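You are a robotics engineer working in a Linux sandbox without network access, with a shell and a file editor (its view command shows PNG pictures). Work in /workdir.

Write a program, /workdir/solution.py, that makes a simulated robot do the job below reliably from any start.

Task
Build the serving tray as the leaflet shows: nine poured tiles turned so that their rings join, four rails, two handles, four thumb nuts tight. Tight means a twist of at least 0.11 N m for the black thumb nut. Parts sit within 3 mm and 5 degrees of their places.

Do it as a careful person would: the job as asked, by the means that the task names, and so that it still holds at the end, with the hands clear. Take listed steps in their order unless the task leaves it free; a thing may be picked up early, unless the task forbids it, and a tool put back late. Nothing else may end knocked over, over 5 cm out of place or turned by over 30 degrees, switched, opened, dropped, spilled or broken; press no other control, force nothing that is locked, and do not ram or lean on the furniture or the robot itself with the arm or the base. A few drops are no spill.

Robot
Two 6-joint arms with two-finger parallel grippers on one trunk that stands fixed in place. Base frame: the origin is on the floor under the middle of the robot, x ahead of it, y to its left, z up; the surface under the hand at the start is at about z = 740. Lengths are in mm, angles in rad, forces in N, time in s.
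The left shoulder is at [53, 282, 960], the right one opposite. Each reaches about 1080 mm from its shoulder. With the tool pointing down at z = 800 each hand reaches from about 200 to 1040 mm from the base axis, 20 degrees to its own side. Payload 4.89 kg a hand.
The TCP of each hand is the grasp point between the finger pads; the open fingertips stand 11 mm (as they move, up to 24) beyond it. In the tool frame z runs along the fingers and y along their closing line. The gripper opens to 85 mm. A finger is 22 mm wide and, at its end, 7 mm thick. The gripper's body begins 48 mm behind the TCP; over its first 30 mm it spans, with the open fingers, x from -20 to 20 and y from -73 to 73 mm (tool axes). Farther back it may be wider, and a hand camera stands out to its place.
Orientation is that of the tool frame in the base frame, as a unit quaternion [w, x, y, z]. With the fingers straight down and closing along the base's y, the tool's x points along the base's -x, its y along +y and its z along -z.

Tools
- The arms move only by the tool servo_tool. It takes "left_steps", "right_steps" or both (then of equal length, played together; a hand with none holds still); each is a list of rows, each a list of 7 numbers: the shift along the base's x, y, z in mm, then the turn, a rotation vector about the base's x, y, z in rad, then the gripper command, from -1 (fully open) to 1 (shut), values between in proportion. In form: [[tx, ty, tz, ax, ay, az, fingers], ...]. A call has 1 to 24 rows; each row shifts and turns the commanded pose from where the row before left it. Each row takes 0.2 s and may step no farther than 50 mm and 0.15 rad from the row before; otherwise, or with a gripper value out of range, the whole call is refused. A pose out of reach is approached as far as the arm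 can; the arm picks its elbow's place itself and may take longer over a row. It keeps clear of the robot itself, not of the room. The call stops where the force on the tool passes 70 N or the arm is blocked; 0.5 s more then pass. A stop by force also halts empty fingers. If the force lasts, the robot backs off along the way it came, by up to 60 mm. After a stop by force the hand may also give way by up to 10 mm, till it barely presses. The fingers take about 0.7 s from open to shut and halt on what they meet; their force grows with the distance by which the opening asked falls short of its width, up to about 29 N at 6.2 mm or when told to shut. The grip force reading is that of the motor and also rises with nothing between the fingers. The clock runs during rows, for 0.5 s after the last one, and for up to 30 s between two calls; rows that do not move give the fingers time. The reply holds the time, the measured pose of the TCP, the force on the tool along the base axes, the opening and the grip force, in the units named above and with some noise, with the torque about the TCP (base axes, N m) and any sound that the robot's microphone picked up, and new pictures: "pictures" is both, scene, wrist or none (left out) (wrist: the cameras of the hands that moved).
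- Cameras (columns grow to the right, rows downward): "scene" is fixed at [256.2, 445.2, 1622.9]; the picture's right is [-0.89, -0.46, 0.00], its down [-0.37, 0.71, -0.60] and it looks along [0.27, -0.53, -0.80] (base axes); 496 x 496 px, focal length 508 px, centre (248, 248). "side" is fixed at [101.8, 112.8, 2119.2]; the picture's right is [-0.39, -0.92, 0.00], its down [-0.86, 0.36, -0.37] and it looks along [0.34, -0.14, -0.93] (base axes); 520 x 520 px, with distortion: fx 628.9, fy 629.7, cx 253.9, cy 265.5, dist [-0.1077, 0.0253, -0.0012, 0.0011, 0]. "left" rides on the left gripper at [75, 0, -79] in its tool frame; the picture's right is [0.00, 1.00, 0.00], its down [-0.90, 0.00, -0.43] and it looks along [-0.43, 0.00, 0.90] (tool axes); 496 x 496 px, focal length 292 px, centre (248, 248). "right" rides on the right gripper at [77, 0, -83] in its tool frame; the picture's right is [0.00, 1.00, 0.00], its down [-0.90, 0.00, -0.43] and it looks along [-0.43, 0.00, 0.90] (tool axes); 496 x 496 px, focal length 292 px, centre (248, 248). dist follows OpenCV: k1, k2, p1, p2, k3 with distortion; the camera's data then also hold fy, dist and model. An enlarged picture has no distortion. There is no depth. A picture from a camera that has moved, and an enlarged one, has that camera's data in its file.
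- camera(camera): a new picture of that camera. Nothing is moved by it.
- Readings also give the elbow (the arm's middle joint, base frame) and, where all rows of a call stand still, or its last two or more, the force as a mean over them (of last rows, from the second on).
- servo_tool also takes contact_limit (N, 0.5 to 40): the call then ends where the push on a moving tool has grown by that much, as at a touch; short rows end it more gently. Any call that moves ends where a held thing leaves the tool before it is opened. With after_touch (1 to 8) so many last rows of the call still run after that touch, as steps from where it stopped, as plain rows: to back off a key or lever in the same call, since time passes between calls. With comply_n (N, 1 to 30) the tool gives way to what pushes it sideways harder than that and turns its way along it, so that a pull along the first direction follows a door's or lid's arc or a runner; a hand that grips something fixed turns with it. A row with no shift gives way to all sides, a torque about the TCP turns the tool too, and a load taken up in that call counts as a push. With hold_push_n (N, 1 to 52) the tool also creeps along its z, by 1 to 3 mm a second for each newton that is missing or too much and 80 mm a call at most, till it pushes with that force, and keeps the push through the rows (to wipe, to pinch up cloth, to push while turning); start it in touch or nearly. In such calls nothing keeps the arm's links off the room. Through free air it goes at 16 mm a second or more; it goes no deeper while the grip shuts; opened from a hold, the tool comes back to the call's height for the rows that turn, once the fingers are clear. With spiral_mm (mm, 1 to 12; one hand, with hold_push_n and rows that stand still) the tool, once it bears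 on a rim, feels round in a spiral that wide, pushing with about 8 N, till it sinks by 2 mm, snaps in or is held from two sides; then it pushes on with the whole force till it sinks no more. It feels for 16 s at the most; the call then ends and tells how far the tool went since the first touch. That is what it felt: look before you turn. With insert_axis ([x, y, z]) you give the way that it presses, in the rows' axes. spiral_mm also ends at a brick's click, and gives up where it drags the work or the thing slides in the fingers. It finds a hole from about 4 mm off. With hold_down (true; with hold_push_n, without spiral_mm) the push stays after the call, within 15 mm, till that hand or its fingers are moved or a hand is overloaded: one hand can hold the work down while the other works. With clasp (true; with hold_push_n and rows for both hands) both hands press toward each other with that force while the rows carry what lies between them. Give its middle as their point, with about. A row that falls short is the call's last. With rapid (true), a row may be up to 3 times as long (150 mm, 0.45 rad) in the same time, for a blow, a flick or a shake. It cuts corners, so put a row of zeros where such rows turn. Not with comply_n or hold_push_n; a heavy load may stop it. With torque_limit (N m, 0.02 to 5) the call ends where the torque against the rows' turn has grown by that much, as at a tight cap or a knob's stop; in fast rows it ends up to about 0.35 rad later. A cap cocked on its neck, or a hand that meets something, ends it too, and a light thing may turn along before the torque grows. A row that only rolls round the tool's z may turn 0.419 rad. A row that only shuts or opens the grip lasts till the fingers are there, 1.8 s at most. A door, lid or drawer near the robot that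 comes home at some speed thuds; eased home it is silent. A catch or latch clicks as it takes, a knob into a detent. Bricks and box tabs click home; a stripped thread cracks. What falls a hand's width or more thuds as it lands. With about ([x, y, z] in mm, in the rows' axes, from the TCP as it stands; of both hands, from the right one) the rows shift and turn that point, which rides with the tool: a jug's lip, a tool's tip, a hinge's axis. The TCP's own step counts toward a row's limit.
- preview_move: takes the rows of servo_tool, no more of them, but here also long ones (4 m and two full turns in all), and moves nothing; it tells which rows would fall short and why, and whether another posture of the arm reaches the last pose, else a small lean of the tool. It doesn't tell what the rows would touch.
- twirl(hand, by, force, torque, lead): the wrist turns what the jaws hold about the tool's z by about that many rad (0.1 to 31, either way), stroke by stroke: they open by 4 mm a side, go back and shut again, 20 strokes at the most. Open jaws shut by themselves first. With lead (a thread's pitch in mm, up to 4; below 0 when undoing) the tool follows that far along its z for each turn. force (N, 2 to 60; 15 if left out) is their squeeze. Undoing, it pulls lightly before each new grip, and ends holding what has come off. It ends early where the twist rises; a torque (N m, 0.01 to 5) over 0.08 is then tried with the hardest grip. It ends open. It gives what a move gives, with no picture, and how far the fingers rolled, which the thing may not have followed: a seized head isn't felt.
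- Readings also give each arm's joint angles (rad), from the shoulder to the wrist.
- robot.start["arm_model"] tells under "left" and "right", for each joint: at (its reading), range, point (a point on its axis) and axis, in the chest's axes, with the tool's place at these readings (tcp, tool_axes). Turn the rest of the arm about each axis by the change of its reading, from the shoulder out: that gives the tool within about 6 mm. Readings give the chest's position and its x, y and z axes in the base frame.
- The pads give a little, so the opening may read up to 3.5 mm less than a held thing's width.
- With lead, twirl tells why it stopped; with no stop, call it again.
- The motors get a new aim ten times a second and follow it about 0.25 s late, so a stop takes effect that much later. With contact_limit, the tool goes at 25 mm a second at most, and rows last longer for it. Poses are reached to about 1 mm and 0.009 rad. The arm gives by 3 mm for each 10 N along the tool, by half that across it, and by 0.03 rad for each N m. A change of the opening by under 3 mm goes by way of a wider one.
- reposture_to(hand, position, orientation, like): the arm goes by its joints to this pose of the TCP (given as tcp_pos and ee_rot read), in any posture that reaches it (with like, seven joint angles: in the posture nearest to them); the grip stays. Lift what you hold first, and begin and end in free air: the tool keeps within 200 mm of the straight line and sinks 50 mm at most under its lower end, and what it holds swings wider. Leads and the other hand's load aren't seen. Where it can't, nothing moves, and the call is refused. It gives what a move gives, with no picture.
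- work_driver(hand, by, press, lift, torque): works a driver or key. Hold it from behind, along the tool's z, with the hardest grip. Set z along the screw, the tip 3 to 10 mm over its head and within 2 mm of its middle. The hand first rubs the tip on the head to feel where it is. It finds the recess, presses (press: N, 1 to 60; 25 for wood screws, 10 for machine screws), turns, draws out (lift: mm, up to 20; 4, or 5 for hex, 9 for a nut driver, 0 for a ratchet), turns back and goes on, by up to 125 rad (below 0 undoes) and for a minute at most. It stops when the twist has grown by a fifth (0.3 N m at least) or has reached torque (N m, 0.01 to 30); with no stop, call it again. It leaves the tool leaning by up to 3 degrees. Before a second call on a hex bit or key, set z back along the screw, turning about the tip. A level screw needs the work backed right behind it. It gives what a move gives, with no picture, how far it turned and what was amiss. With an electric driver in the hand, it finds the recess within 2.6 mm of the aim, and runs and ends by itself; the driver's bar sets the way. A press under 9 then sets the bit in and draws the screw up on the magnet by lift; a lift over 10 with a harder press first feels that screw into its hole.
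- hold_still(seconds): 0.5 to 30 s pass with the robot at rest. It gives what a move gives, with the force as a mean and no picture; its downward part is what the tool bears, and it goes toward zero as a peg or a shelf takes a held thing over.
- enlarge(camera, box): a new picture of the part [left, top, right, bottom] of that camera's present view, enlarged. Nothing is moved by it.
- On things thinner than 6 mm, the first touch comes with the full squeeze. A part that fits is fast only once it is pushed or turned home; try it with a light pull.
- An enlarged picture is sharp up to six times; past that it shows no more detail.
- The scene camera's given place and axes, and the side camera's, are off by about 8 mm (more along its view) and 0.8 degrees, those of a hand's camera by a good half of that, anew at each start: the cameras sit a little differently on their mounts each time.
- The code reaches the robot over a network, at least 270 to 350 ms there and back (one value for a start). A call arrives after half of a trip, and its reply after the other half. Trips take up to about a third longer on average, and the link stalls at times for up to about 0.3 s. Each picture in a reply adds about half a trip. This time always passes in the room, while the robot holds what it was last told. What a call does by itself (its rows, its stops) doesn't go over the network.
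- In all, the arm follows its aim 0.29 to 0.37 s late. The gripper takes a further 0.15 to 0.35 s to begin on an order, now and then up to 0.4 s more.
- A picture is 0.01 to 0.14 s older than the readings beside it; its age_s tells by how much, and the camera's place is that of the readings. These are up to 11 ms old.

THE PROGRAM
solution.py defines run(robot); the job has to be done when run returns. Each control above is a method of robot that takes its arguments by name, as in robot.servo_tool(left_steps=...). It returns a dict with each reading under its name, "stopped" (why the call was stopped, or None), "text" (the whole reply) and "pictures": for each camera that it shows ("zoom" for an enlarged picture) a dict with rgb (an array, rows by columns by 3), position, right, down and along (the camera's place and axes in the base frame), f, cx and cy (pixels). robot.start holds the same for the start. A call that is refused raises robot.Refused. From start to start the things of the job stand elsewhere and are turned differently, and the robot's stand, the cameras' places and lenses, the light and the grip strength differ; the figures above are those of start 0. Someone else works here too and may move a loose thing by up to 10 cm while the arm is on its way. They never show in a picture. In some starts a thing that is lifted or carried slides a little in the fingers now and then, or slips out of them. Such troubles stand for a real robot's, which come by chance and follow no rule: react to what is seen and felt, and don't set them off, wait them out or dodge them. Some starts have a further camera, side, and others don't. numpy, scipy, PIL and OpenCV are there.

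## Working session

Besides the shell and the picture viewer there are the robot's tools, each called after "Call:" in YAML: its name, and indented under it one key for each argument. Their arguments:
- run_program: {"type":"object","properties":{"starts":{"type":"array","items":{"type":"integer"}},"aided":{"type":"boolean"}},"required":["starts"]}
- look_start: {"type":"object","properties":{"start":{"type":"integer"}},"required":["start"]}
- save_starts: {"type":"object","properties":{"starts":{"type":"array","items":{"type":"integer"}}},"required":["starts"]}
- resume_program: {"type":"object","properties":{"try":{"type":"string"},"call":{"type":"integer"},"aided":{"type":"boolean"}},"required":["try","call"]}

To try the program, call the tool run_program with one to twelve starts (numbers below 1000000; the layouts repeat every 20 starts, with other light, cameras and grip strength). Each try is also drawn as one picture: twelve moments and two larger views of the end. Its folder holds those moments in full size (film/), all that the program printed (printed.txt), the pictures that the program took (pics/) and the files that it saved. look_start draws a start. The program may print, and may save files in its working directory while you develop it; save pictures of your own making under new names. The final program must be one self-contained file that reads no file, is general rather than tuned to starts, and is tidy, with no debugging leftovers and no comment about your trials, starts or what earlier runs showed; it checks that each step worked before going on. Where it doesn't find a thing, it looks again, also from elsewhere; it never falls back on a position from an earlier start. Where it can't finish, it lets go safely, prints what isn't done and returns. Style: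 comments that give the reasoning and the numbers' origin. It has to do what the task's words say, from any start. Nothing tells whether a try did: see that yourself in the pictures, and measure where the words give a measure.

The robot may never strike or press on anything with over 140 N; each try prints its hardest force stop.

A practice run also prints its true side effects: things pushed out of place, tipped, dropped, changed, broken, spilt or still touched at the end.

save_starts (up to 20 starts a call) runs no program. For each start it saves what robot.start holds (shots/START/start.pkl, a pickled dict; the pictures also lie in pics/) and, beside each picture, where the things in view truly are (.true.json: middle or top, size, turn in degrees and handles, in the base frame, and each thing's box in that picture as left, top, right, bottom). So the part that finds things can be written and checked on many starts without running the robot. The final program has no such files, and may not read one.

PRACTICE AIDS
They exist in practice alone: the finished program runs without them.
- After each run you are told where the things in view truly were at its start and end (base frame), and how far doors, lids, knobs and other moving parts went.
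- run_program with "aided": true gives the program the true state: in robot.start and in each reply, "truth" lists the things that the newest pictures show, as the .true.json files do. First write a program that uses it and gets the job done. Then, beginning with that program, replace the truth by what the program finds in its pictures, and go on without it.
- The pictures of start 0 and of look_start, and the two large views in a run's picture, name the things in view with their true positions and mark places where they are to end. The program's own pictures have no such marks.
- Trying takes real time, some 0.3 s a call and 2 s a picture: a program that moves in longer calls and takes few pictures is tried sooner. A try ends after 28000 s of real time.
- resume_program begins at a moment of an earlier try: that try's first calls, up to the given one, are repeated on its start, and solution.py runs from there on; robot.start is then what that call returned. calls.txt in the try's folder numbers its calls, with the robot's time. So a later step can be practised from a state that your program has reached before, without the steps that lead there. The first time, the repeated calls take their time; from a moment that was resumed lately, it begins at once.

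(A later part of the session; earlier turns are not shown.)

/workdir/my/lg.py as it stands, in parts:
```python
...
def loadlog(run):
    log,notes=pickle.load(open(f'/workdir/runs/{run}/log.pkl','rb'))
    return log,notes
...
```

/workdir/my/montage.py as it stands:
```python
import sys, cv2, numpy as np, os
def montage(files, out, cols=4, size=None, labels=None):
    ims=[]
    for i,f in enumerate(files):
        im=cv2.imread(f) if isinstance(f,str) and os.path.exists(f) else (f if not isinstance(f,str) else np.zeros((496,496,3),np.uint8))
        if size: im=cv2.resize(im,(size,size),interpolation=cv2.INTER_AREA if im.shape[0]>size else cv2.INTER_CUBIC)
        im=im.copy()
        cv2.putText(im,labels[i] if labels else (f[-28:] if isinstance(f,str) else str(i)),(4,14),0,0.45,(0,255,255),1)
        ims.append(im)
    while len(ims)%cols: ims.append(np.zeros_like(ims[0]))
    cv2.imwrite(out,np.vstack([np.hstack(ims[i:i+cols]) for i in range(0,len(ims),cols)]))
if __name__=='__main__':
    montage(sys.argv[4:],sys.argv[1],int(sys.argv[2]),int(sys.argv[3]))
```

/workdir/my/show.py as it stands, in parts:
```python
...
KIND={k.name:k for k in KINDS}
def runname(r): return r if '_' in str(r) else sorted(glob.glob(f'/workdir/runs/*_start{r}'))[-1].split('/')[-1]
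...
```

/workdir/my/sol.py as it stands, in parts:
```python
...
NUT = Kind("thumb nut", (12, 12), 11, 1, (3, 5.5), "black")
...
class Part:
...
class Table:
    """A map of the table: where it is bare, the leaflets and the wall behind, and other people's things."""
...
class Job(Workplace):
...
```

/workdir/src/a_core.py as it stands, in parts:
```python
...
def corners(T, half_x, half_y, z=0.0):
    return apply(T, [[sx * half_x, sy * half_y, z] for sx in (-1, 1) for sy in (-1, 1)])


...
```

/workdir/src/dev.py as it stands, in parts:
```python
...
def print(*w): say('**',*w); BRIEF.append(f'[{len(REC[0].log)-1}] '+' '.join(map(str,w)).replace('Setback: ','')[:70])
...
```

```bash
cd /workdir && cat src/e_job.py src/dev.py src/x5.py src/x8.py my/mk.sh my/ed.py my/show.py
```

```text
# ---------------------------------------------------------------- the job

class Grasp:
    """A way to take a part: the tool's pose in the part's axes, and the opening with which it comes down."""

    def __init__(self, kind, angle, tips, play):
        self.T = pose([0, 0, tips + tip_length(kind.width)], angle, DOWN)
        self.angle, self.tips = angle, tips
        self.opening = kind.width + 2 * play + 4 * (kind is HANDLE)


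class Job(Workplace):

    # ---- planning

    def room(self, T, opening, but=None):
        """Room (mm) round the hand at that pose. Room below counts fourfold: the way down is felt."""
        points = apply(T, hand_points(opening))
        gaps = [box_gaps(points, *box) for box in self.obstacles(but)]
        return min(self.table.gap_to_tall(points) - 6, self.table.gap_to_clutter(points),
                   *(np.maximum(beside, 4 * above - 3).min() for beside, above in gaps))

    def grasps(self, arm, part):
        """The best feasible grasp, with its cost, for each heading from which the part can be taken."""
        kind = part.kind
        count = 12 if kind is NUT else 2 if kind.long else 4
        for angle in np.arange(count) * 2 * np.pi / count:
            options = []
            for tips, play in itertools.product(kind.tips, (6, 3)):
                grasp = Grasp(kind, angle, tips, play)
                T = part.T @ grasp.T
                if arm.reaches(T) and arm.reaches(raised(T, 60)):
                    room = self.room(T, grasp.opening, part)
                    if room > 0.5 and apply(T, hand_points(kind.width))[:, 2].min() > self.table.z + 1.5:
                        cost = 12 / min(room, play, 6) + (tips - kind.tips[0]) / 2 + 15 / min(room + 3, 15)
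                        options.append((cost + abs(yaw_of(T)) + part.failures, grasp))
            if options:
                yield min(options, key=lambda option: option[0])

    def can_put(self, arm, T, opening):
        return (arm.reaches(T) and arm.reaches(raised(T, 50))
                and self.table.gap_to_tall(apply(T, hand_points(opening))) > 8)

    def under_fingers(self, T):
        """The height of what the fingertips come down on, for the tool at T in the base's axes."""
        cells = [tuple(np.round(apply(T, [0, side * PITCH, 0])[:2] / PITCH).astype(int)) for side in (-1, 1)]
        return EDGE.height if any(cell in self.tray.cells for cell in cells) else RIB

    def ways_in(self, arm, kind, grasp):
        """The places that the arm can fill with that grasp: (cost, step, the part's pose there)."""
        count = 12 if kind is NUT else kind.turns
        for step in (step for step in self.todo if step[0] is kind):
            for spin in np.arange(count) * 2 * np.pi / count:
                slot = step[1] @ pose(yaw=spin)
                T = self.base @ slot @ grasp.T
                if self.can_put(arm, T, grasp.opening):
                    yield abs(yaw_of(T)) + (self.under_fingers(slot @ grasp.T) / 2 if kind.cell else 0), step, slot

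    def candidates(self, kind):
        """The loose parts that may be of that kind: the sort of a rail is sure only after a close look."""
        return [p for p in self.loose if p.kind is kind or (p.kind in alike(kind) and not p.sure)]

    def plan(self, kind, parts):
        """The best (arm, part, grasp, step, slot) that takes one of the parts to a place, or None."""
        plans = []
        for arm, part in itertools.product(self.arms, parts):
            for cost, grasp in self.grasps(arm, part):
                cost += (arm is not self.active) + 20 * (part.kind is not kind)
                for more, step, slot in self.ways_in(arm, kind, grasp):
                    way = np.linalg.norm((self.base @ slot - part.T)[:2, 3]) / 300
                    plans.append((cost + more + way, arm, part, grasp, step, slot))
        return min(plans, key=lambda plan: plan[0])[1:] if plans else None

    def spots(self, arm, part, tool):
        """Free places on the table, nearest first, where the arm can put the part that it holds so."""
        kind, boxes = part.kind, self.obstacles(part)
        places = plane_points(pose([*part.T[:2, 3], self.table.z]), 600, 600, 30).reshape(-1, 3)
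        outline = plane_points(np.eye(4), *kind.half, 10).reshape(-1, 3)
        for place in places[np.argsort(np.linalg.norm(places - part.T[:3, 3], axis=1))]:
            if self.table.is_free(place[None], 30):
                for spin in (0, 1, -1, 2, -2, 3, -3, 4):
                    T = pose(place, yaw_of(part.T) + spin * np.pi / 4)
                    points = apply(T, outline)
                    if (self.table.is_free(points, 30) and all(box_gaps(points, *b)[0].min() > 22 for b in boxes)
                            and self.can_put(arm, T @ tool, kind.width + 12)):
                        yield T

    def make_way(self, kind):
        """Moves a part to where it can be taken to its place, or else moves a neighbour that hems it in."""
        wanted = self.candidates(kind)
        if not wanted:
            for part in self.loose:
                part.sure = False
            raise Trouble(f"none of the parts seems to be a {kind.name}")

        def distance(part):
            points = plane_points(part.T, *part.kind.half, 5).reshape(-1, 3)
            return min(box_gaps(points, p.T, p.kind.half, 0)[0].min() for p in wanted)

        for part in wanted + sorted((p for p in self.loose if p not in wanted and distance(p) < 20), key=distance):
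            options = [(cost, arm, grasp) for arm in self.arms for cost, grasp in self.grasps(arm, part)]
            for _, arm, grasp in sorted(options, key=lambda option: option[0]):
                self.loose.remove(part)
                spot = next((T for T in itertools.islice(self.spots(arm, part, grasp.T), 0, 600, 7)
                             if part not in wanted or self.plan(kind, [Part(kind, T)])), None)
                self.loose.append(part)
                if spot is not None:
                    self.use(arm)
                    self.pick(arm, part, grasp, alike(part.kind))
                    return self.put_down(arm, [spot])
        raise Trouble(f"no {kind.name} can be brought to its place")

    # ---- taking, carrying and putting down

    def pick(self, arm, part, grasp, sorts):
        """Takes the part, after a close look from just above it, if it is of one of these sorts."""
        kind = part.kind
        part.failures += 1
        arm.set_opening(grasp.opening)
        clear = max(kind.tall - grasp.tips, 0) + 6
        self.travel(arm, raised(part.T @ grasp.T, max(clear + 10, 38 - grasp.tips)))
        view = arm.look(corners(part.T, *(kind.half + 12), kind.height))
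        fits = [(*fit_rim([view], part.T, sort.rim(), spread(sort, 2.5, 2.5, 0.01, 0.01, 0.01, 1.7), 6.0), sort)
                for sort in alike(kind)]
        T, good, sort = max(fits, key=lambda fit: fit[1])
        if good < 0.6 or (not kind.long and likeness(view, kind, T, 0.0 if kind.cell else 6.0)[0] < 0.5):
            self.loose.remove(part)
            raise Lost(part, f"a {kind.name} is not where it was")
        part.kind, part.T, part.sure = sort, T, True
        if sort not in sorts:
            raise Trouble(f"that is a {sort.name}")
        tool = T @ grasp.T
        arm.go(tool @ pose([0, 0, -clear]), rest=2)
        if grasp.opening < kind.width + 10 or self.room(tool, grasp.opening, part) < 2.5:
            arm.settle(tool @ pose([0, 0, -clear]), corners(np.eye(4), 11, kind.width / 2), 0.6)
        if not arm.move(tool, step=5, contact_limit=4) and (inverse(tool) @ arm.T)[2, 3] < -2:
            raise Trouble(f"the fingers met something beside a {kind.name}")
        arm.grip(0)
        if abs(arm.width - kind.width) > 3:
            raise Trouble(f"the fingers did not shut on the {kind.name} squarely")
        self.loose.remove(part)
        # The fingers centre the part and square it up; only along them it stays where it was.
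        x, _, z = apply(inverse(arm.T), T[:3, 3])
        arm.load, arm.held = part, pose([x, 0, z], axes=inverse(grasp.T)[:3, :3])

    def carry(self, arm, target):
        """Carries the load gently to that pose, 15 mm above whatever lies along its way."""
        goal = target @ inverse(arm.held)
        outline = plane_points(arm.held, *arm.load.kind.half, 10).reshape(-1, 3)
        hang = max(T[2, 3] - apply(T, outline)[:, 2].min() for T in (arm.aim, goal))
        path = self.route(arm, goal, self.table.z + 35 + hang)
        swept = np.concatenate([apply(between(a, b, t), outline)
                                for a, b in zip(path, path[1:]) for t in np.linspace(0, 1, 40)])
        tops = [corners(T, *half, height)[:, 2].max() for T, half, height in self.obstacles()
                if box_gaps(swept, T, half, height)[0].min() < 15]
        tops += [self.table.z + Table.CLUTTER * (self.table.gap_to_clutter(swept * [1, 1, 0]) < 15)]
        arm.go(*[at_height(T, max(T[2, 3], max(tops) + 15 + hang)) for T in path], goal, step=25)

    def check_hold(self, arm):
        """Measures how the load sits in the fingers. It counts as having slid only if that fits clearly better."""
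        kind, T = arm.load.kind, arm.T @ arm.held
        if arm.width < kind.width - 4:
            raise Trouble(f"the {kind.name} is no longer in the fingers")
        view = arm.look(corners(T, *(kind.half + 10), kind.height))
        pivot = arm.T @ pose([0, 0, tip_length(kind.width) - 4])
        roll = 0.3 if kind is HANDLE else 0.03
        stayed = fit_rim([view], T, kind.rim(), spread(kind, 0.6, 0.4, 0.4, roll, 0.3, 0.1), 2.0, pivot)
        slid = fit_rim([view], T, kind.rim(), spread(kind, 3, 0.4, 2.5, roll, 3, 0.1), 7.0, pivot)
        T, good = slid if slid[1] > stayed[1] + 0.1 else stayed
        if good < 0.5:
            raise Trouble(f"the {kind.name} sits askew in the fingers")
        arm.held = inverse(arm.T) @ T

    def let_go(self, arm):
        arm.grip(arm.load.kind.width + 8)
        arm.load = None

    def put_down(self, arm, spots):
        """Puts the load on the first of these places on the table that it gets down to."""
        part = arm.load
        for spot in itertools.islice(spots, 0, 60, 20):
            self.carry(arm, raised(spot, 18))
            goal = spot @ inverse(arm.held)
            arm.move(raised(goal, -2), step=4, contact_limit=3)
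            if arm.T[2, 3] < goal[2, 3] + 9:
                part.T = spot
                self.let_go(arm)
                self.loose.append(part)
                return
        raise Trouble(f"there is no room to put the {part.kind.name} down")

    # ---- fitting the parts

    def line_up(self, arm, slot, height):
        """Brings the load to that height above its place. Returns the tool's pose for the place itself."""
        kind = arm.load.kind
        self.carry(arm, raised(self.base @ slot, height + 12))
        self.check_hold(arm)
        goal = self.base @ slot @ inverse(arm.held)
        keys = corners(arm.held, STUD, 0) if kind.long else corners(arm.held, *kind.half * 0.8)
        arm.go(raised(goal, height), rest=2)
        arm.settle(raised(goal, height), keys, 0.65 if kind.long else 0.5)
        return goal

    def lay_tile(self, arm, slot):
        """Lowers the tile till it, or the fingertips, bear on something, and lets it go."""
        floor = max(self.under_fingers(slot @ inverse(arm.held)) - arm.held[2, 3] + tip_length(50), 0)
        goal = self.line_up(arm, slot, max(floor, RIB) + 2)
        arm.move(raised(goal, floor - 2), step=2, contact_limit=3)
        if arm.stopped and "left the tool" in arm.stopped:
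            raise Trouble("the tile slipped out")
        self.let_go(arm)

    def slip_on(self, arm, slot):
        """Lowers a rail or handle over its two studs and all the way down, so that it cannot jam halfway."""
        kind = arm.load.kind
        entry = STUD_TIP - slot[2, 3] - 9 * (kind is HIGH_RAIL)
        for _ in range(3):
            goal = self.line_up(arm, slot, entry + 1.5)
            arm.move(raised(goal, entry - 4), step=2, contact_limit=6)
            if arm.T[2, 3] < goal[2, 3] + entry - 2.5:
                break
            arm.go(raised(goal, entry + 8), step=5)
        else:
            raise Trouble(f"the {kind.name} does not go over its studs")
        # The holes have 0.5 mm of play. Kept outward, a rail misses the ribs and leaves room for the next.
        outward = self.base[:3, :2] @ slot[:2, 3] / STUD
        along = np.cross(UP, outward)
        goal = pose(0.6 * outward * (kind in RAILS)) @ goal
        arm.move(raised(goal, entry - 6), raised(goal, -1.5), step=3, contact_limit=4)
        for size in (1.0, 1.5, 2.0, None):
            if arm.T[2, 3] < goal[2, 3] + 1.5:
                return self.let_go(arm)
            if size:
                here = at_height(goal, arm.aim[2, 3])
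                arm.move(*[pose(size * shift) @ here for shift in (outward, along, -along, 0 * along)],
                         step=size / 2.5, hold_push_n=6)
        raise Trouble(f"the {kind.name} does not go down to its seat")

    def screw_on(self, arm, slot):
        entry = STUD_TIP - slot[2, 3]
        goal = self.line_up(arm, slot, entry + 1.5)
        arm.move(raised(goal, entry - 4), step=1, contact_limit=3)
        if not arm.stopped:
            raise Trouble("the nut does not meet its stud")
        arm.load = None
        for _ in range(6):
            reply = arm.read(self.robot.twirl(hand=arm.name, by=12.57, force=15, torque=0.18, lead=2.0))
            arm.aim = arm.T
            arm.set_opening(arm.width)
            T = at_height(self.base @ slot, arm.T[2, 3] - 27)
            fit_rim([arm.look(corners(T, 22, 22, 5))], T, NUT.rim(), spread(NUT, 1, 1, 3, 0.01, 0.01, 0.01), 4.0)
            if arm.stopped:
                break

    def misfit(self, kind, slot, T):
        """How far (mm) the part's corners are from their places, sideways and in height."""
        off = corners(inverse(self.base @ slot) @ T, *kind.half) - corners(np.eye(4), *kind.half)
        return np.linalg.norm(off[:, :2], axis=1).max(), np.abs(off[:, 2]).max()

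    def inspect(self, arm, step, slot):
        """Checks from near and from above that the part is in its place, and counts the step as done."""
        kind, tray = step[0], Tray([*self.tray.done, step])
        arm.go(raised(arm.aim, 15))
        views = [arm.look(corners(self.base @ slot, *(kind.half + 8), kind.height)), self.look_at_base(tray)]
        T, good = fit_rim(views, self.base @ slot, kind.rim(), spread(kind, 1, 1, 1, 0.5, 1, 1))
        aside, high = self.misfit(kind, slot, T)
        self.tray = tray
        self.todo = [other for other in self.todo if other is not step]

    # ---- the whole

    def fit_next(self):
        kind = self.todo[0][0]
        if self.lacks(kind):
            self.search(kind, self.base[:3, 3])
        plan = self.plan(kind, self.candidates(kind))
        if plan is None:
            return self.make_way(kind)
        arm, part, grasp, step, slot = plan
        if arm is not self.active or not self.tray.done:
            self.use(arm)
            self.look_at_base(self.tray)
            self.use(arm)
        if not kind.cell:
            self.look_at_studs(arm, slot, [0] if kind is NUT else [-STUD, STUD])
        self.pick(arm, part, grasp, [kind])
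        (self.lay_tile if kind.cell else self.screw_on if kind is NUT else self.slip_on)(arm, slot)
        self.inspect(arm, step, slot)

    def recover(self, trouble):
        """Gets back to a known state: the hand empty and clear, and the base and all parts located."""
        arm, lost = self.active, trouble.part if isinstance(trouble, Lost) else None
        if arm.load:
            arm.move()
            if arm.width < arm.load.kind.width - 4:
                lost, arm.load = arm.load, None
                lost.T = arm.T @ arm.held
            else:
                self.put_down(arm, self.spots(arm, arm.load, inverse(arm.held)))
        elif arm.fingers > 0.9 and arm.width > 3:
            arm.grip(min(arm.width + 8, 85))
        arm.go(at_height(arm.aim, max(arm.aim[2, 3], self.table.z + 120)))
        arm.set_opening(85)
        self.look_at_base(self.tray)
        if lost:
            self.search(lost.kind, lost.T[:3, 3])

    def build(self):
        trouble, setbacks = None, 0
        while self.todo:
            try:
                if trouble:
                    self.recover(trouble)
                trouble = None
                self.fit_next()
            except Trouble as new:
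                print(f"Setback: {new}.")
                trouble, setbacks = new, setbacks + 1
                if setbacks > 12:
                    raise

    def leave(self):
        for arm in self.arms:
            if arm.load:
                self.put_down(arm, self.spots(arm, arm.load, inverse(arm.held)))
            self.park(arm)

import pickle, time, traceback, sys
np.set_printoptions(precision=2, suppress=True, linewidth=200)
class Recorder:
    def __init__(s, robot):
        s._r=robot; s.start=robot.start; s.Refused=robot.Refused; s.log=[('start',{},robot.start)]; s.t=0
    def __getattr__(s, name):
        f=getattr(s._r,name)
        def call(**kw):
            r=f(**kw); s.log.append((name,kw,r)); s.t=r.get('time_s',s.t)
            for p in r.get('pictures',{}).values(): p['index']=len(s.log)-1
            if name=='twirl': h=kw['hand']; say('    twirl',kw['by'],'->',r[h+'_tcp_pos'],r[h+'_grip_width'],r[h+'_moment'],r['text'].split('chest axes')[1].split('\n',1)[1].replace('\n','; '))
            return r
        return call
    def save(s):
        out=[]
        for n,kw,r in s.log:
            r=dict(r); r['pictures']={k:dict(v,rgb=cv2.imencode('.jpg',v['rgb'],[cv2.IMWRITE_JPEG_QUALITY,97,cv2.IMWRITE_JPEG_SAMPLING_FACTOR,cv2.IMWRITE_JPEG_SAMPLING_FACTOR_444])[1]) for k,v in r.get('pictures',{}).items()}
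            out.append((n,kw,r))
        pickle.dump((out,NOTES),open('log.pkl','wb'))
NOTES=[]; REC=[None]; JOB=[None]
import builtins
LINES=[]
def say(*w): LINES.append(' '.join(map(str,[f'[{len(REC[0].log)-1} {REC[0].t:.0f}s]',*w])))
def print(*w): say('**',*w); BRIEF.append(f'[{len(REC[0].log)-1}] '+' '.join(map(str,w)).replace('Setback: ','')[:70])
BRIEF=[]
def d6(A,B):
    d=inverse(A)@B; return f'{d[:3,3].round(1)} {np.degrees(rotvec(d[:3,:3])).round(1)}'
def wrapit(owner,name,after=None,before=None):
    f=owner[name] if isinstance(owner,dict) else getattr(owner,name)
    def g(*a,**k):
        caller=sys._getframe(1)
        while caller.f_code.co_name.startswith('<'): caller=caller.f_back
        c=caller.f_code.co_name
        b=before(c,*a,**k) if before else None
        r=f(*a,**k)
        if after: after(c,b,r,*a,**k)
        return r
    if isinstance(owner,dict): owner[name]=g
    else: setattr(owner,name,g)
def _vi(c,b,r,s,picture,mount=np.zeros(6)): s.index=picture.get('index',0); s.mount=np.array(mount)
wrapit(View,'__init__',_vi)
def _fr(c,b,r,views,T,rim,spread,reach=3.0,pivot=None):
    kind=next((k.name for k in KINDS if k.rim() is rim),'stud' if rim is STUD_RIM else 'tray')
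    NOTES.append(dict(tag=c,kind=kind,views=[(v.index,v.mount) for v in views],T0=T,T=r[0],good=r[1],spread=spread,reach=reach,pivot=pivot))
    say('    rim',c,kind,d6(T,r[0]) if pivot is None else d6(pivot,r[0]@inverse(T)@pivot),f'g{r[1]:.2f}',f'like {likeness(views[0],KIND_[kind],r[0],0. if KIND_[kind].cell else 6.)[0]:.2f}' if kind in KIND_ and c!='check_hold' else '')
KIND_={k.name:k for k in KINDS}
wrapit(globals(),'fit_rim',_fr)
def _cl(c,b,r,views,kind,T,*a,**k):
    if c!='find_parts': say('    climb',c,kind.name,d6(T,r[1]),f'{r[0]:.2f}')
wrapit(globals(),'climb',_cl)
def _rb(c,b,r,views,base,*a,**k):
    say('    ribs',c,len(views),d6(base,r[0]),'n',r[2],(r[1]*[1,1,1,1e3,1e3,1e3]).round(2) if 'mount' in k else '')
wrapit(globals(),'fit_ribs',_rb)
def _mv(c,b,r,arm,*goals,**k):
    if ('contact_limit' in k or not r or 'hold_push_n' in k) and goals: say('    move',c,'free' if r else 'STOP '+arm.stopped[12:75],'off',(arm.T-goals[-1])[:3,3].round(1),'F',arm.force,'M',arm.moment,'w',arm.width)
wrapit(Arm,'move',_mv)
wrapit(Arm,'settle',lambda c,b,r,*a,**k: say('    settled',round(r,2),'calls',len(REC[0].log)-b),lambda c,*a,**k: len(REC[0].log))
wrapit(Job,'pick',lambda c,b,r,s,arm,*a: say('    picked w',arm.width,arm.held[:3,3]),lambda c,s,arm,part,g,*a: say('PICK',part.kind.name,arm.name,part.T[:3,3].round(),'yaw',round(np.degrees(yaw_of(part.T@g.T))),'tilt',round(np.degrees(tilt_of(part.T))),'tips',g.tips,'open',g.opening,'room',round(s.room(part.T@g.T,g.opening,part),1)))
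wrapit(Job,'line_up',None,lambda c,s,arm,slot,h: say('  line_up',slot[:3,3].round(),'yaw',round(np.degrees(yaw_of(s.base@slot@inverse(arm.held)))),'h',round(h,1)))
wrapit(Job,'misfit',lambda c,b,r,*a: say('    misfit',np.round(r,1)))
for n_ in ('search','examine','make_way','put_down','recover','find_base'):
    wrapit(Job,n_,(lambda c,b,r,s,*a: say('  examined',r,a[0].kind.name,a[0].T[:3,3].round(1),'tilt',round(np.degrees(tilt_of(a[0].T))))) if n_=='examine' else None,lambda c,s,*a,n_=n_: say(' ',n_.upper()))
def _ts(c,b,r,s,found):
    NOTES.append(dict(tag='prepared',index=len(REC[0].log)-1,base=s.base,mounts=[a.mount for a in s.arms],loose=[(p.kind.name,p.T,p.score) for p in s.loose],table=dict(vars(s.table),points=None)))
    say('STOCK base',s.base[:3,3],round(np.degrees(yaw_of(s.base)),1),'foot',s.table.foot,{k.name:[round(float(p.score),2) for p in s.loose if p.kind is k] for k in KINDS})
wrapit(Job,'take_stock',_ts)
def run(robot):
    rec=REC[0]=Recorder(robot)
    try: experiment(rec)
    except Exception as e: say(traceback.format_exc()); BRIEF.append('EXC '+repr(e)[:90])
    finally:
        rec.save(); open('dev.txt','w').write('\n'.join(LINES)+'\n')
        builtins.print('left to do:',len(JOB[0].todo) if JOB[0] else '?','|',' '.join(BRIEF[:4]+BRIEF[4:][-1:]))
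def experiment(robot):
    job=JOB[0]=Job(robot)
    job.prepare()
    if SKIP_TILES: job.todo=job.todo[9:]
    job.build()
    job.leave()
    say('DONE')
SKIP_TILES=False
def experiment(robot):
    job=JOB[0]=Job(robot)
    job.prepare()
    if SKIP_TILES: job.todo=job.todo[9:]
    job.build()
    job.leave()
    say('DONE')
SKIP_TILES=True
cd /workdir; cat src/[a-f]_*.py > my/sol.py; cat my/sol.py src/dev.py src/${1:-x5}.py > solution.py; python3 -c "import ast;ast.parse(open('solution.py').read())"
import glob
def sub(old,new,count=1):
    hits=[f for f in sorted(glob.glob('/workdir/src/[a-f]_*.py'))+['/workdir/src/dev.py'] if old in open(f).read()]
    assert len(hits)==1,(hits,old[:60])
    s=open(hits[0]).read(); assert s.count(old)==count,(s.count(old),old[:60]); open(hits[0],'w').write(s.replace(old,new))
def cut(start,end,new):
    hits=[f for f in sorted(glob.glob('/workdir/src/[a-f]_*.py'))+['/workdir/src/dev.py'] if start in open(f).read()]
    assert len(hits)==1,(hits,start[:60])
    s=open(hits[0]).read(); assert s.count(start)==1,start; a=s.index(start); b=s.index(end,a+1) if end else len(s); open(hits[0],'w').write(s[:a]+new+s[b:])
import sys; sys.path.insert(0,'/workdir/my')
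import sol; sys.modules['a_core']=sol
from sol import *
from lg import *
np.set_printoptions(legacy='1.25')
KIND={k.name:k for k in KINDS}
def runname(r): return r if '_' in str(r) else sorted(glob.glob(f'/workdir/runs/*_start{r}'))[-1].split('/')[-1]
def draw(im,view,pts,c):
    for u,v in view.project(pts): 
        if abs(u)<5000 and abs(v)<5000: cv2.circle(im,(int(u*8-4),int(v*8-4)),8,c,-1,cv2.LINE_AA,3)
def rim_of(name): return KIND[name].rim() if name in KIND else STUD_RIM if name=='stud' else Tray(STEPS[:9]).rim()
def tile(run,i,size=400,gain=1.3,cache={}):
    run=runname(run)
    if run not in cache: cache[run]=loadlog(run)
    log,notes=cache[run]; im=bgr(pic(log,i)['rgb']*gain)
    ns=[n for n in notes if isinstance(n,dict) and any(v[0]==i for v in n.get('views',[]))]
    for n,c in zip(ns[-2:],[(0,255,0),(0,0,255)]):
        v=View(pic(log,i),[m for j,m in n['views'] if j==i][0]); draw(im,v,apply(n['T'],rim_of(n['kind'])[0]),c)
    im=cv2.resize(im,(size,size),interpolation=cv2.INTER_AREA)
    cv2.putText(im,f'{run[9:]}:{i} '+(f"{ns[-1]['tag']} {ns[-1]['kind']}" if ns else ''),(4,14),0,.45,(0,255,255),1); return im
if __name__=='__main__':
    # show.py cols size run:i,i,i run:a-b
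    ims=[]; size=int(sys.argv[2])
    for a in sys.argv[3:]:
        r,l=a.split(':')
        for x in l.split(','):
            if '-' in x:
                log,_=loadlog(runname(r)); lo,hi=map(int,x.split('-')); ims+=[tile(r,i,size) for i in range(lo,min(hi+1,len(log))) if log[i][2].get('pictures')]
            else: ims.append(tile(r,int(x),size))
    grid(ims,'/workdir/my/o.png',int(sys.argv[1]))
```

```bash
cd /workdir && cat my/lg.py; grep -n "thumb nut" runs/015_start67/dev.txt | head -3; tail -95 runs/015_start67/dev.txt | cut -c1-260
```

```text
import pickle, cv2, numpy as np, sys, glob
sys.path.insert(0,'/workdir/my')
from montage import montage
np.set_printoptions(precision=2, suppress=True, linewidth=200)
def loadlog(run):
    log,notes=pickle.load(open(f'/workdir/runs/{run}/log.pkl','rb'))
    return log,notes
def pic(log,i,name=None):
    ps=log[i][2]['pictures']; p=ps[name] if name else list(ps.values())[0]
    return dict(p,rgb=cv2.imdecode(p['rgb'],1))
def bgr(a): return np.ascontiguousarray(np.clip(np.nan_to_num(a),0,255).astype(np.uint8)[:,:,::-1])
def ortho(view,T,hx,hy,step,grid=5,gain=1.3,label=''):
    from a_core import plane_points
    im=bgr(view.sample(plane_points(T,hx,hy,step))*gain)
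    n0=round(hx/step); n1=round(hy/step); ov=im.copy()
    if grid:
        for k in np.arange(-int(hx/grid),int(hx/grid)+1)*grid:
            r=int(round(n0+k/step)); cv2.line(ov,(0,r),(im.shape[1],r),(255,255,0),1); cv2.putText(im,f'{k:g}',(2,r-2),0,.35,(255,255,0),1)
        for k in np.arange(-int(hy/grid),int(hy/grid)+1)*grid:
            c=int(round(n1+k/step)); cv2.line(ov,(c,0),(c,im.shape[0]),(255,255,0),1); cv2.putText(im,f'{k:g}',(c+2,im.shape[0]-3),0,.35,(255,255,0),1)
        im=cv2.addWeighted(im,.75,ov,.25,0)
    cv2.putText(im,label,(30,14),0,.45,(0,255,255),1)
    return im
def grid(ims,out,cols):
    h=max(i.shape[0] for i in ims); w=max(i.shape[1] for i in ims)
    ims=[cv2.copyMakeBorder(i,0,h-i.shape[0],0,w-i.shape[1],0) for i in ims]
    while len(ims)%cols: ims.append(np.zeros_like(ims[0]))
    cv2.imwrite(out,np.vstack([np.hstack(ims[i:i+cols]) for i in range(0,len(ims),cols)]))
sys.path.insert(0,'/workdir/src')
def plot(series,h=150,w=1500,lim=None,label='',marks=()):
    im=np.full((h,w,3),255,np.uint8); series=[np.asarray(s,float) for s in series]
    lo,hi=lim or (min(s.min() for s in series),max(s.max() for s in series))
    Y=lambda v:(h-8-(np.asarray(v)-lo)/(hi-lo+1e-9)*(h-16)).astype(int); n=len(series[0]); X=(50+np.arange(n)*(w-60)/max(n-1,1)).astype(int)
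    for v in np.linspace(lo,hi,5): cv2.line(im,(50,int(Y(v))),(w,int(Y(v))),(220,220,220),1); cv2.putText(im,f'{v:.3g}',(2,int(Y(v))+3),0,.35,(0,0,0),1)
    for i,t in marks: cv2.line(im,(X[i],0),(X[i],h),(200,200,0),1); cv2.putText(im,t,(X[i]+2,h-2),0,.4,(0,0,0),1)
    for s,c in zip(series,[(0,0,255),(0,150,0),(255,0,0),(0,0,0)]):
        p=np.stack([X,Y(s)],1).astype(np.int32); cv2.polylines(im,[p],False,c,1)
        for q in p: cv2.circle(im,tuple(map(int,q)),2,c,-1)
    cv2.putText(im,label,(60,12),0,.45,(0,0,0),1); return im
def tri(obs):
    A=np.zeros((3,3)); b=np.zeros(3)
    for v,uv in obs:
        r=v.rays(np.array(uv,float)); r/=np.linalg.norm(r); M=np.eye(3)-np.outer(r,r); A+=M; b+=M@v.eye
    return np.linalg.solve(A,b)
def survey(r):
    from a_core import View
    log,notes=loadlog(('008' if r<30 else '009')+f'_start{r}'); N=notes[-1]
    return [View(pic(log,n[2]),N[n[1]]) for n in notes[:-1] if n[0]=='survey'],N
8:[62 152s] STOCK base [586.32  20.81 752.19] -0.1 foot 801.0 {'middle tile': [0.84], 'edge tile': [0.93, 0.93, 0.93, 0.9], 'corner tile': [0.92, 0.92, 0.91, 0.91], 'lower rail': [0.88, 0.87], 'upper rail': [0.79, 0.75], 'handle': [0.92, 0.9], 'thumb nut': [0.95, 0.94, 0.94, 0.93]}
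114:[189 435s] PICK thumb nut left [ 644. -212.  740.] yaw -6 tilt 0 tips 3 open 36 room 24.5
115:[191 439s]     rim pick thumb nut [-0.1  1.6  0. ] [ 0.  -0.  -0.5] g0.75 like 0.93
[342 1115s]     ribs look_at_base 1 [0.4 0.3 0. ] [ 0.   0.  -0.2] n 37 
[345 1121s]     rim look_at_studs stud [-0.4  0.7  0. ] [-0.  0.  0.] g0.73 
[345 1121s] PICK thumb nut left [758. 331. 740.] yaw -2 tilt 0 tips 3 open 36 room 42.1
[347 1126s]     rim pick thumb nut [ 1.  -0.3  0. ] [ 0.  -0.  -0.3] g0.80 like 0.92
[349 1130s]     move pick free off [ 0.3  0.1 -1.1] F [-0.08 -0.01  0.06] M [-0.03 -0.01  0.02] w 36.2
[350 1133s]     picked w 23.4 [ 0.31  0.   25.7 ]
[350 1133s]   line_up [91. 91. 21.] yaw 2 h 12.5
[352 1137s]     rim check_hold thumb nut [-0.1  0.1 -0.5] [0.  0.1 0. ] g0.83 
[352 1137s]     rim check_hold thumb nut [ 0.5  0.1 -1.1] [ 0.   0.7 -0. ] g0.84 
[356 1145s]     settled 0.2 calls 3
[357 1148s]     move screw_on free off [-0.2 -0.1  0.3] F [ 0.09  0.   -0.25] M [0.01 0.   0.  ] w 23.4
[357 1148s] ** Setback: the nut does not meet its stud.
[357 1148s]   RECOVER
[358 1150s]   PUT_DOWN
[360 1156s]     move put_down STOP ow 7 (left hand): the force on the tool changed by as much as w off [1.3 0.1 2.3] F [-0.9  0.3  0.3] M [-0.01  0.04  0.05] w 23.4
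[364 1165s]     climb look_at_base base [-0. -1.  0.] [0. 0. 0.] 0.59
[364 1165s]     ribs look_at_base 1 [0.4 0.6 0. ] [0.  0.  0.1] n 32 
[366 1169s]     rim look_at_studs stud [-0.1  0.3  0. ] [-0. -0.  0.] g0.70 
[366 1169s] PICK thumb nut left [759. 330. 740.] yaw -2 tilt 0 tips 3 open 36 room 41.4
[368 1174s]     rim pick thumb nut [1.1 0.4 0. ] [-0.  -0.  -0.5] g0.75 like 0.92
[370 1178s]     move pick free off [ 0.6  0.2 -0.1] F [-0.18  0.07  0.07] M [ 0.01  0.   -0.01] w 36.4
[371 1181s]     picked w 23.0 [ 0.53  0.   26.6 ]
[371 1181s]   line_up [91. 91. 21.] yaw 2 h 12.5
[373 1185s]     rim check_hold thumb nut [ 0.1  0.2 -0.3] [0. 0. 0.] g0.84 
[373 1185s]     rim check_hold thumb nut [ 0.4  0.2 -0.7] [0.  0.5 0. ] g0.84 
[375 1189s]     settled 0.09 calls 1
[376 1192s]     move screw_on STOP ow 6 (left hand): the force on the tool changed by as much as w off [-0.1 -0.4  3.6] F [-0.9  0.7  0. ] M [ 0.01  0.   -0.02] w 23.0
[377 1244s]     twirl 12.57 -> [707.1, 125.9, 808.9] 35.5 [0.01, 0.0, 0.01] fingers rolled: 12.566; strokes: 6
[378 1244s]     rim screw_on thumb nut [-0.3 -0.7 -3.5] [0. 0. 0.] g0.72 like 0.74
[379 1298s]     twirl 12.57 -> [706.7, 126.0, 806.4] 35.5 [-0.01, 0.03, 0.0] fingers rolled: 12.566; strokes: 6
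[380 1298s]     rim screw_on thumb nut [-0.2 -0.4 -3. ] [ 0. -0. -0.] g0.73 like 0.70
[381 1351s]     twirl 12.57 -> [707.1, 126.1, 804.3] 35.5 [-0.01, 0.03, 0.02] fingers rolled: 12.566; strokes: 6
[382 1351s]     rim screw_on thumb nut [-0.2 -0.5 -2.9] [ 0.  0. -0.] g0.80 like 0.67
[383 1378s]     twirl 12.57 -> [707.6, 126.2, 804.1] 35.5 [-0.02, 0.0, -0.01] fingers rolled: 3.316; strokes: 4; stopped: the twist at the wrist rose to the torque asked for
[384 1378s]     rim screw_on thumb nut [-0.3  0.3 -3.4] [ 0.  0. -0.] g0.81 like 0.63
[388 1384s]     climb look_at_base base [ 0. -1.  0.] [0. 0. 0.] 0.61
[388 1384s]     ribs look_at_base 1 [-0.   0.5  0. ] [0. 0. 0.] n 34 
[388 1384s]     rim inspect thumb nut [ 0.5  0.5 -0.3] [-0.5 -0.7 -0. ] g0.82 like 0.65
[388 1384s]     misfit [0.7 0.6]
[388 1384s]   MAKE_WAY
[388 1384s] ** Setback: no thumb nut can be brought to its place.
[388 1384s]   RECOVER
[391 1391s]     climb look_at_base base [-0. -1.  0.] [0. 0. 0.] 0.60
[391 1391s]     ribs look_at_base 1 [0.2 1.1 0. ] [0. 0. 0.] n 34 
[391 1391s]   MAKE_WAY
[391 1391s] ** Setback: no thumb nut can be brought to its place.
[391 1391s]   RECOVER
[394 1397s]     climb look_at_base base [ 0. -1.  0.] [0. 0. 0.] 0.60
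[394 1397s]     ribs look_at_base 1 [-0.2  1.2  0. ] [ 0.  0. -0.] n 33 
[394 1397s]   MAKE_WAY
[394 1397s] ** Setback: no thumb nut can be brought to its place.
[394 1397s]   RECOVER
[397 1402s]     climb look_at_base base [ 0. -1.  0.] [0. 0. 0.] 0.61
[397 1402s]     ribs look_at_base 1 [0.2 0.7 0. ] [0. 0. 0.] n 34 
[397 1402s]   MAKE_WAY
[397 1402s] ** Setback: no thumb nut can be brought to its place.
[397 1402s]   RECOVER
[400 1408s]     climb look_at_base base [ 0. -1.  0.] [0. 0. 0.] 0.60
[400 1408s]     ribs look_at_base 1 [0. 1. 0.] [ 0.  0. -0.] n 33 
[400 1408s]   MAKE_WAY
[400 1408s] ** Setback: no thumb nut can be brought to its place.
[400 1408s]   RECOVER
[403 1413s]     climb look_at_base base [ 0. -1.  0.] [0. 0. 0.] 0.60
[403 1413s]     ribs look_at_base 1 [0.2 1.2 0. ] [ 0.  0. -0.] n 35 
[403 1413s]   MAKE_WAY
[403 1413s] ** Setback: no thumb nut can be brought to its place.
[403 1413s]   RECOVER
[406 1419s]     climb look_at_base base [0. 0. 0.] [0.  0.  0.6] 0.60
[406 1419s]     ribs look_at_base 1 [-0.3  0.2  0. ] [ 0.   0.  -0.6] n 34 
[406 1419s]   MAKE_WAY
[406 1419s] ** Setback: no thumb nut can be brought to its place.
[406 1419s]   RECOVER
[409 1424s]     climb look_at_base base [ 0. -1.  0.] [0. 0. 0.] 0.61
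[409 1424s]     ribs look_at_base 1 [-0.  1.  0.] [0. 0. 0.] n 33 
[409 1424s]   MAKE_WAY
[409 1424s] ** Setback: no thumb nut can be brought to its place.
[409 1424s] Traceback (most recent call last):
  File "solution.py", line 1385, in run
    try: experiment(rec)
         ~~~~~~~~~~^^^^^
  File "solution.py", line 1394, in experiment
    job.build()
    ~~~~~~~~~^^
  File "solution.py", line 1304, in build
    self.fit_next()
    ~~~~~~~~~~~~~^^
  File "solution.py", line 1267, in fit_next
    return self.make_way(kind)
           ~~~~~~~~~~~~~^^^^^^
  File "solution.py", line 1351, in g
    r=f(*a,**k)
  File "solution.py", line 1099, in make_way
    raise Trouble(f"no {kind.name} can be brought to its place")
<run_path>.Trouble: no thumb nut can be brought to its place
```

```bash
cd /workdir && cat > my/offline.py <<'EOF'
from show import *
class FakeRobot:
    def __init__(s,start): s.start=start
def job_from(run):
    log,notes=loadlog(runname(run))
    start=dict(log[0][2]); start['pictures']={k:dict(v,rgb=cv2.imdecode(v['rgb'],1)) for k,v in start['pictures'].items()}
    n=[n for n in notes if isinstance(n,dict) and n['tag']=='prepared'][0]
    job=Job(FakeRobot(start)); job.base=n['base']
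    for a,m in zip(job.arms,n['mounts']): a.mount=m
    job.table=Table(n['table']['z']); vars(job.table).update({k:v for k,v in n['table'].items() if k!='points'})
    job.loose=[Part(KIND[k],T,s) for k,T,s in n['loose']]
    return job
def draw_map(job,scale=1.0):
    t=job.table; im=np.zeros(t.seen.shape+(3,),np.uint8); im[t.seen]=90; im[t.bare]=170; im[t.clutter<=0]=(0,0,200)
    im[int((t.foot-t.x[0])/3),t.boards]=(255,0,0)
    im=cv2.resize(im,None,fx=3*scale,fy=3*scale,interpolation=cv2.INTER_NEAREST)
    def poly(T,half,c): 
        p=corners(T,*half)[[0,1,3,2]]; cv2.polylines(im,[np.int32(np.c_[(p[:,1]-t.y[0]),(p[:,0]-t.x[0])]*scale)],True,c,1)
    poly(job.base,(101,101),(0,255,255))
    for p in job.loose: poly(p.T,p.kind.half,(0,120,0) if p.kind.cell else (0,0,0))
    return im[::-1,::-1].copy()
EOF
python3 - <<'EOF'
import sys; sys.path.insert(0,'/workdir/my')
from offline import *
job=job_from('015_start67')
print([(p.T[:3,3].round()) for p in job.loose if p.kind is NUT], job.table.foot, job.base[:3,3])
grep=[l for l in open('/workdir/runs/015_start67/dev.txt') if 'PICK thumb' in l or 'line_up [' in l and '21.' in l or 'climb look_at_base' in l and False]
print(''.join(grep))
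cv2.imwrite('/workdir/my/o.png',draw_map(job,0.7))
EOF
```

```text
[array([ 644., -212.,  740.]), array([ 740., -207.,  740.]), array([843., 286., 740.]), array([846., 329., 740.])] 801.0 [586.32  20.81 752.19]
[189 435s] PICK thumb nut left [ 644. -212.  740.] yaw -6 tilt 0 tips 3 open 36 room 24.5
[194 446s]   line_up [ 91. -91.  21.] yaw 0 h 12.5
[217 509s] PICK thumb nut right [ 740. -207.  740.] yaw -1 tilt 0 tips 3 open 36 room 39.0
[222 520s]   line_up [ 91. -91.  21.] yaw -5 h 12.5
[248 729s] PICK thumb nut right [ 646. -211.  740.] yaw -7 tilt 0 tips 3 open 36 room 24.1
[253 739s]   line_up [-91. -91.  21.] yaw -5 h 12.5
[277 953s] PICK thumb nut left [846. 329. 740.] yaw 45 tilt 0 tips 3 open 36 room 8.5
[282 966s]   line_up [91. 91. 21.] yaw -5 h 12.5
[304 1020s] PICK thumb nut left [757. 330. 740.] yaw 14 tilt 0 tips 3 open 36 room 34.9
[309 1032s]   line_up [91. 91. 21.] yaw -1 h 12.5
[326 1076s] PICK thumb nut left [757. 331. 740.] yaw -1 tilt 0 tips 3 open 36 room 42.5
[331 1088s]   line_up [91. 91. 21.] yaw 2 h 12.5
[345 1121s] PICK thumb nut left [758. 331. 740.] yaw -2 tilt 0 tips 3 open 36 room 42.1
[350 1133s]   line_up [91. 91. 21.] yaw 2 h 12.5
[366 1169s] PICK thumb nut left [759. 330. 740.] yaw -2 tilt 0 tips 3 open 36 room 41.4
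[371 1181s]   line_up [91. 91. 21.] yaw 2 h 12.5
```

View /workdir/my/o.png

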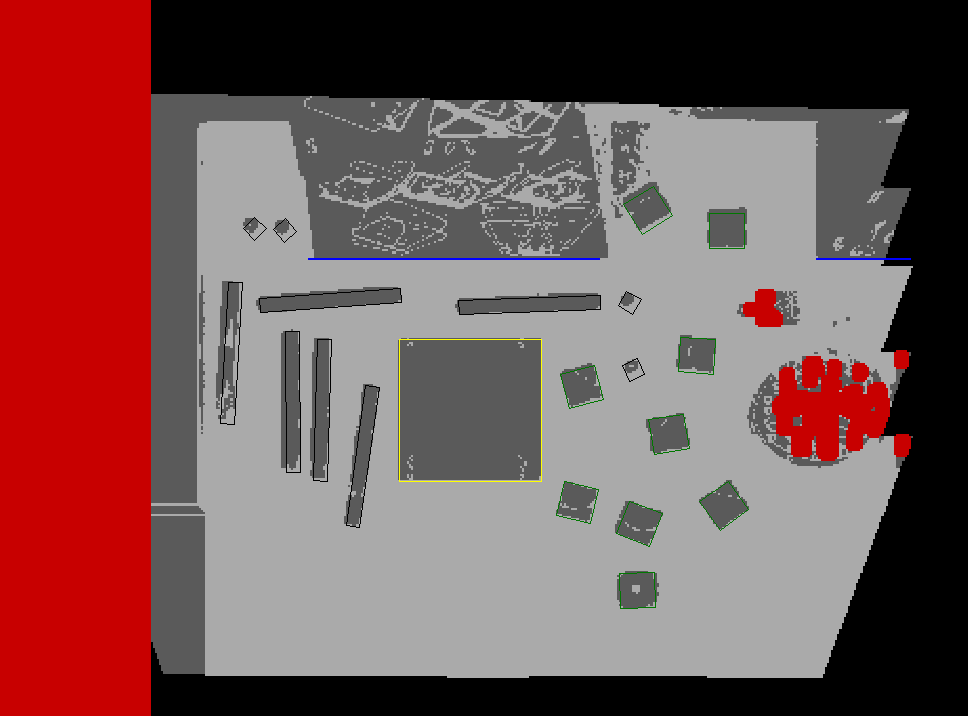

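```bash
cd /workdir && sed -n 114,185p runs/015_start67/dev.txt | cut -c1-230
```

```text
[189 435s] PICK thumb nut left [ 644. -212.  740.] yaw -6 tilt 0 tips 3 open 36 room 24.5
[191 439s]     rim pick thumb nut [-0.1  1.6  0. ] [ 0.  -0.  -0.5] g0.75 like 0.93
[193 444s]     move pick free off [-0.4 -0.3  0.8] F [ 0.05 -0.29  0.01] M [ 0.02  0.   -0.03] w 36.4
[194 446s]     picked w 23.6 [-0.41  0.   27.8 ]
[194 446s]   line_up [ 91. -91.  21.] yaw 0 h 12.5
[196 450s]     rim check_hold thumb nut [ 0.3  0.2 -0.3] [ 0.  -0.1 -0. ] g0.86 
[196 450s]     rim check_hold thumb nut [ 0.8  0.2 -0.8] [ 0.   0.3 -0. ] g0.88 
[198 455s]     settled 0.5 calls 1
[199 458s]     move screw_on free off [ 0.5  0.2 -0.7] F [-0.05  0.07 -1.13] M [ 0.   -0.01 -0.02] w 23.6
[199 458s] ** Setback: the nut does not meet its stud.
[199 458s]   RECOVER
[200 459s]   PUT_DOWN
[202 465s]     move put_down STOP ow 7 (left hand): the force on the tool changed by as much as w off [ 0.3 -0.1  3.1] F [ 0.8 -0.5  0.9] M [-0.01 -0.01 -0.02] w 23.1
[206 474s]     climb look_at_base base [  3.8 -30.3   0. ] [ 0.   0.  -4.5] 0.58
[206 474s]   FIND_BASE
[212 492s]     climb look_at_base base [2. 0. 0.] [0.  0.  1.1] 0.54
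[212 492s]     ribs look_at_base 1 [-1.2  1.1  0. ] [ 0.   0.  -1.1] n 17 
[215 505s]     climb look_at_base base [ 0. -1.  0.] [0. 0. 0.] 0.58
[215 505s]     ribs look_at_base 1 [0.  0.8 0. ] [0. 0. 0.] n 16 
[217 509s]     rim look_at_studs stud [-0.8  1.3 -0. ] [-0.  0. -0.] g0.67 
[217 509s] PICK thumb nut right [ 740. -207.  740.] yaw -1 tilt 0 tips 3 open 36 room 39.0
[219 513s]     rim pick thumb nut [-0.1  0.9  0. ] [ 0.  -0.  -0.3] g0.81 like 0.92
[221 518s]     move pick free off [-0.1 -0.4 -0.2] F [-0.11 -0.02 -0.36] M [-0.04 -0.01 -0.02] w 36.5
[222 520s]     picked w 23.7 [ 0.06  0.   26.8 ]
[222 520s]   line_up [ 91. -91.  21.] yaw -5 h 12.5
[224 524s]     rim check_hold thumb nut [-0.  -0.1 -0.3] [ 0.   0.1 -0. ] g0.86 
[224 524s]     rim check_hold thumb nut [ 0.3 -0.1 -0.6] [0.  0.5 0. ] g0.88 
[233 541s]     settled 0.69 calls 8
[234 543s]     move screw_on STOP ow 3 (right hand): the force on the tool changed by as much as  off [-0.7 -0.1  6.5] F [0.1 0.7 0.5] M [-0.01 -0.01  0.  ] w 23.4
[235 595s]     twirl 12.57 -> [671.9, -105.3, 811.2] 35.8 [0.04, 0.01, -0.02] fingers rolled: 12.566; strokes: 6
[236 595s]     rim screw_on thumb nut [-1.3 -0.4  0.8] [-0. -0. -0.] g0.72 like 0.64
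[237 648s]     twirl 12.57 -> [671.6, -105.1, 809.2] 35.8 [-0.03, 0.01, -0.02] fingers rolled: 12.566; strokes: 6
[238 648s]     rim screw_on thumb nut [-0.6 -0.3  1. ] [-0. -0. -0.] g0.80 like 0.61
[239 702s]     twirl 12.57 -> [671.8, -105.3, 806.6] 35.8 [-0.03, -0.01, -0.02] fingers rolled: 12.566; strokes: 6
[240 702s]     rim screw_on thumb nut [-1.1 -0.   1.5] [-0. -0.  0.] g0.77 like 0.57
[241 716s]     twirl 12.57 -> [671.4, -105.1, 807.0] 35.8 [0.03, 0.01, -0.02] fingers rolled: 0.14; strokes: 2; stopped: the twist at the wrist rose to the torque asked for
[242 716s]     rim screw_on thumb nut [-1.1  0.   1.7] [-0. -0. -0.] g0.77 like 0.61
[246 722s]     climb look_at_base base [-0. -1.  0.] [ 0.  0. -0.] 0.59
[246 722s]     ribs look_at_base 1 [-0.3  0.3  0. ] [ 0.  0. -0.] n 16 
[246 722s]     rim inspect thumb nut [-1.6  0.1 -1.5] [-1.2 -0.9 -0.1] g0.37 like 0.42
[246 722s]     misfit [1.6 1.9]
[248 729s]     rim look_at_studs stud [-1.1  0.7  0. ] [-0. -0. -0.] g0.59 
[248 729s] PICK thumb nut right [ 646. -211.  740.] yaw -7 tilt 0 tips 3 open 36 room 24.1
[250 732s]     rim pick thumb nut [0.6 0.4 0. ] [ 0.  -0.  -0.6] g0.80 like 0.93
[252 737s]     move pick free off [-0.  -0.   0.8] F [ 0.06 -0.17  0.1 ] M [0.   0.01 0.01] w 35.8
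[253 739s]     picked w 22.9 [-0.09  0.   27.6 ]
[253 739s]   line_up [-91. -91.  21.] yaw -5 h 12.5
[255 744s]     rim check_hold thumb nut [ 0.2 -0.4 -0.2] [ 0.  -0.1  0. ] g0.81 
[255 744s]     rim check_hold thumb nut [ 0.7 -0.4 -0.8] [0.  0.5 0. ] g0.81 
[259 752s]     settled 0.47 calls 3
[260 753s]     move screw_on STOP ow 3 (right hand): the force on the tool changed by as much as  off [-0.   0.2  6. ] F [ 0.3  0.3 -0.4] M [-0.07  0.05 -0.05] w 22.9
[261 806s]     twirl 12.57 -> [491.5, -87.6, 811.7] 35.6 [-0.01, -0.01, 0.01] fingers rolled: 12.566; strokes: 6
[262 806s]     rim screw_on thumb nut [-0.6  0.4  0.8] [-0. -0. -0.] g0.84 like 0.50
[263 860s]     twirl 12.57 -> [491.5, -87.6, 809.7] 35.6 [0.02, 0.02, 0.02] fingers rolled: 12.566; strokes: 6
[264 860s]     rim screw_on thumb nut [-1.   0.4  0.9] [-0. -0.  0.] g0.77 like 0.49
[265 915s]     twirl 12.57 -> [490.5, -87.9, 807.7] 35.6 [0.0, -0.01, 0.01] fingers rolled: 12.566; strokes: 6
[266 915s]     rim screw_on thumb nut [-1.1 -0.4  0.9] [-0. -0.  0.] g0.81 like 0.47
[267 929s]     twirl 12.57 -> [490.8, -87.9, 807.7] 35.6 [-0.03, 0.01, -0.01] fingers rolled: 0.14; strokes: 2; stopped: the twist at the wrist rose to the torque asked for
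[268 929s]     rim screw_on thumb nut [-1.4 -0.5  1.1] [-0. -0.  0.] g0.81 like 0.48
[272 936s]     climb look_at_base base [ 0. -2.  0.] [0.  0.  0.6] 0.59
[272 936s]     ribs look_at_base 1 [-0.3  1.1  0. ] [ 0.   0.  -0.6] n 15 
[272 936s]     rim inspect thumb nut [ 1.4  1.7 -0.5] [-1.   2.1  0.2] g0.32 like 0.52
[272 936s]     misfit [2.3 1.1]
[275 949s]     climb look_at_base base [ 0. -1.  0.] [0. 0. 0.] 0.56
[275 949s]     ribs look_at_base 1 [-0.3  1.5  0. ] [ 0.  0. -0.] n 13 
[277 953s]     rim look_at_studs stud [-0.9  0.   0. ] [-0. -0. -0.] g0.78 
[277 953s] PICK thumb nut left [846. 329. 740.] yaw 45 tilt 0 tips 3 open 36 room 8.5
[279 959s]     rim pick thumb nut [-0.3  1.7  0. ] [ 0.   0.  -0.6] g0.78 like 0.87
[281 964s]     move pick free off [ 0.5 -0.2 -0.1] F [-0.03  0.19 -0.11] M [0.   0.04 0.01] w 36.3
[282 966s]     picked w 23.5 [ 0.16  0.   26.9 ]
[282 966s]   line_up [91. 91. 21.] yaw -5 h 12.5
[285 974s]     rim check_hold thumb nut [-0.   0.  -0.4] [ 0.1 -0.2 -0. ] g0.86 
```

```bash
cd /workdir && python3 my/show.py 4 380 015_start67:223-240,284-292,378,384
```

```text
(no output)
```

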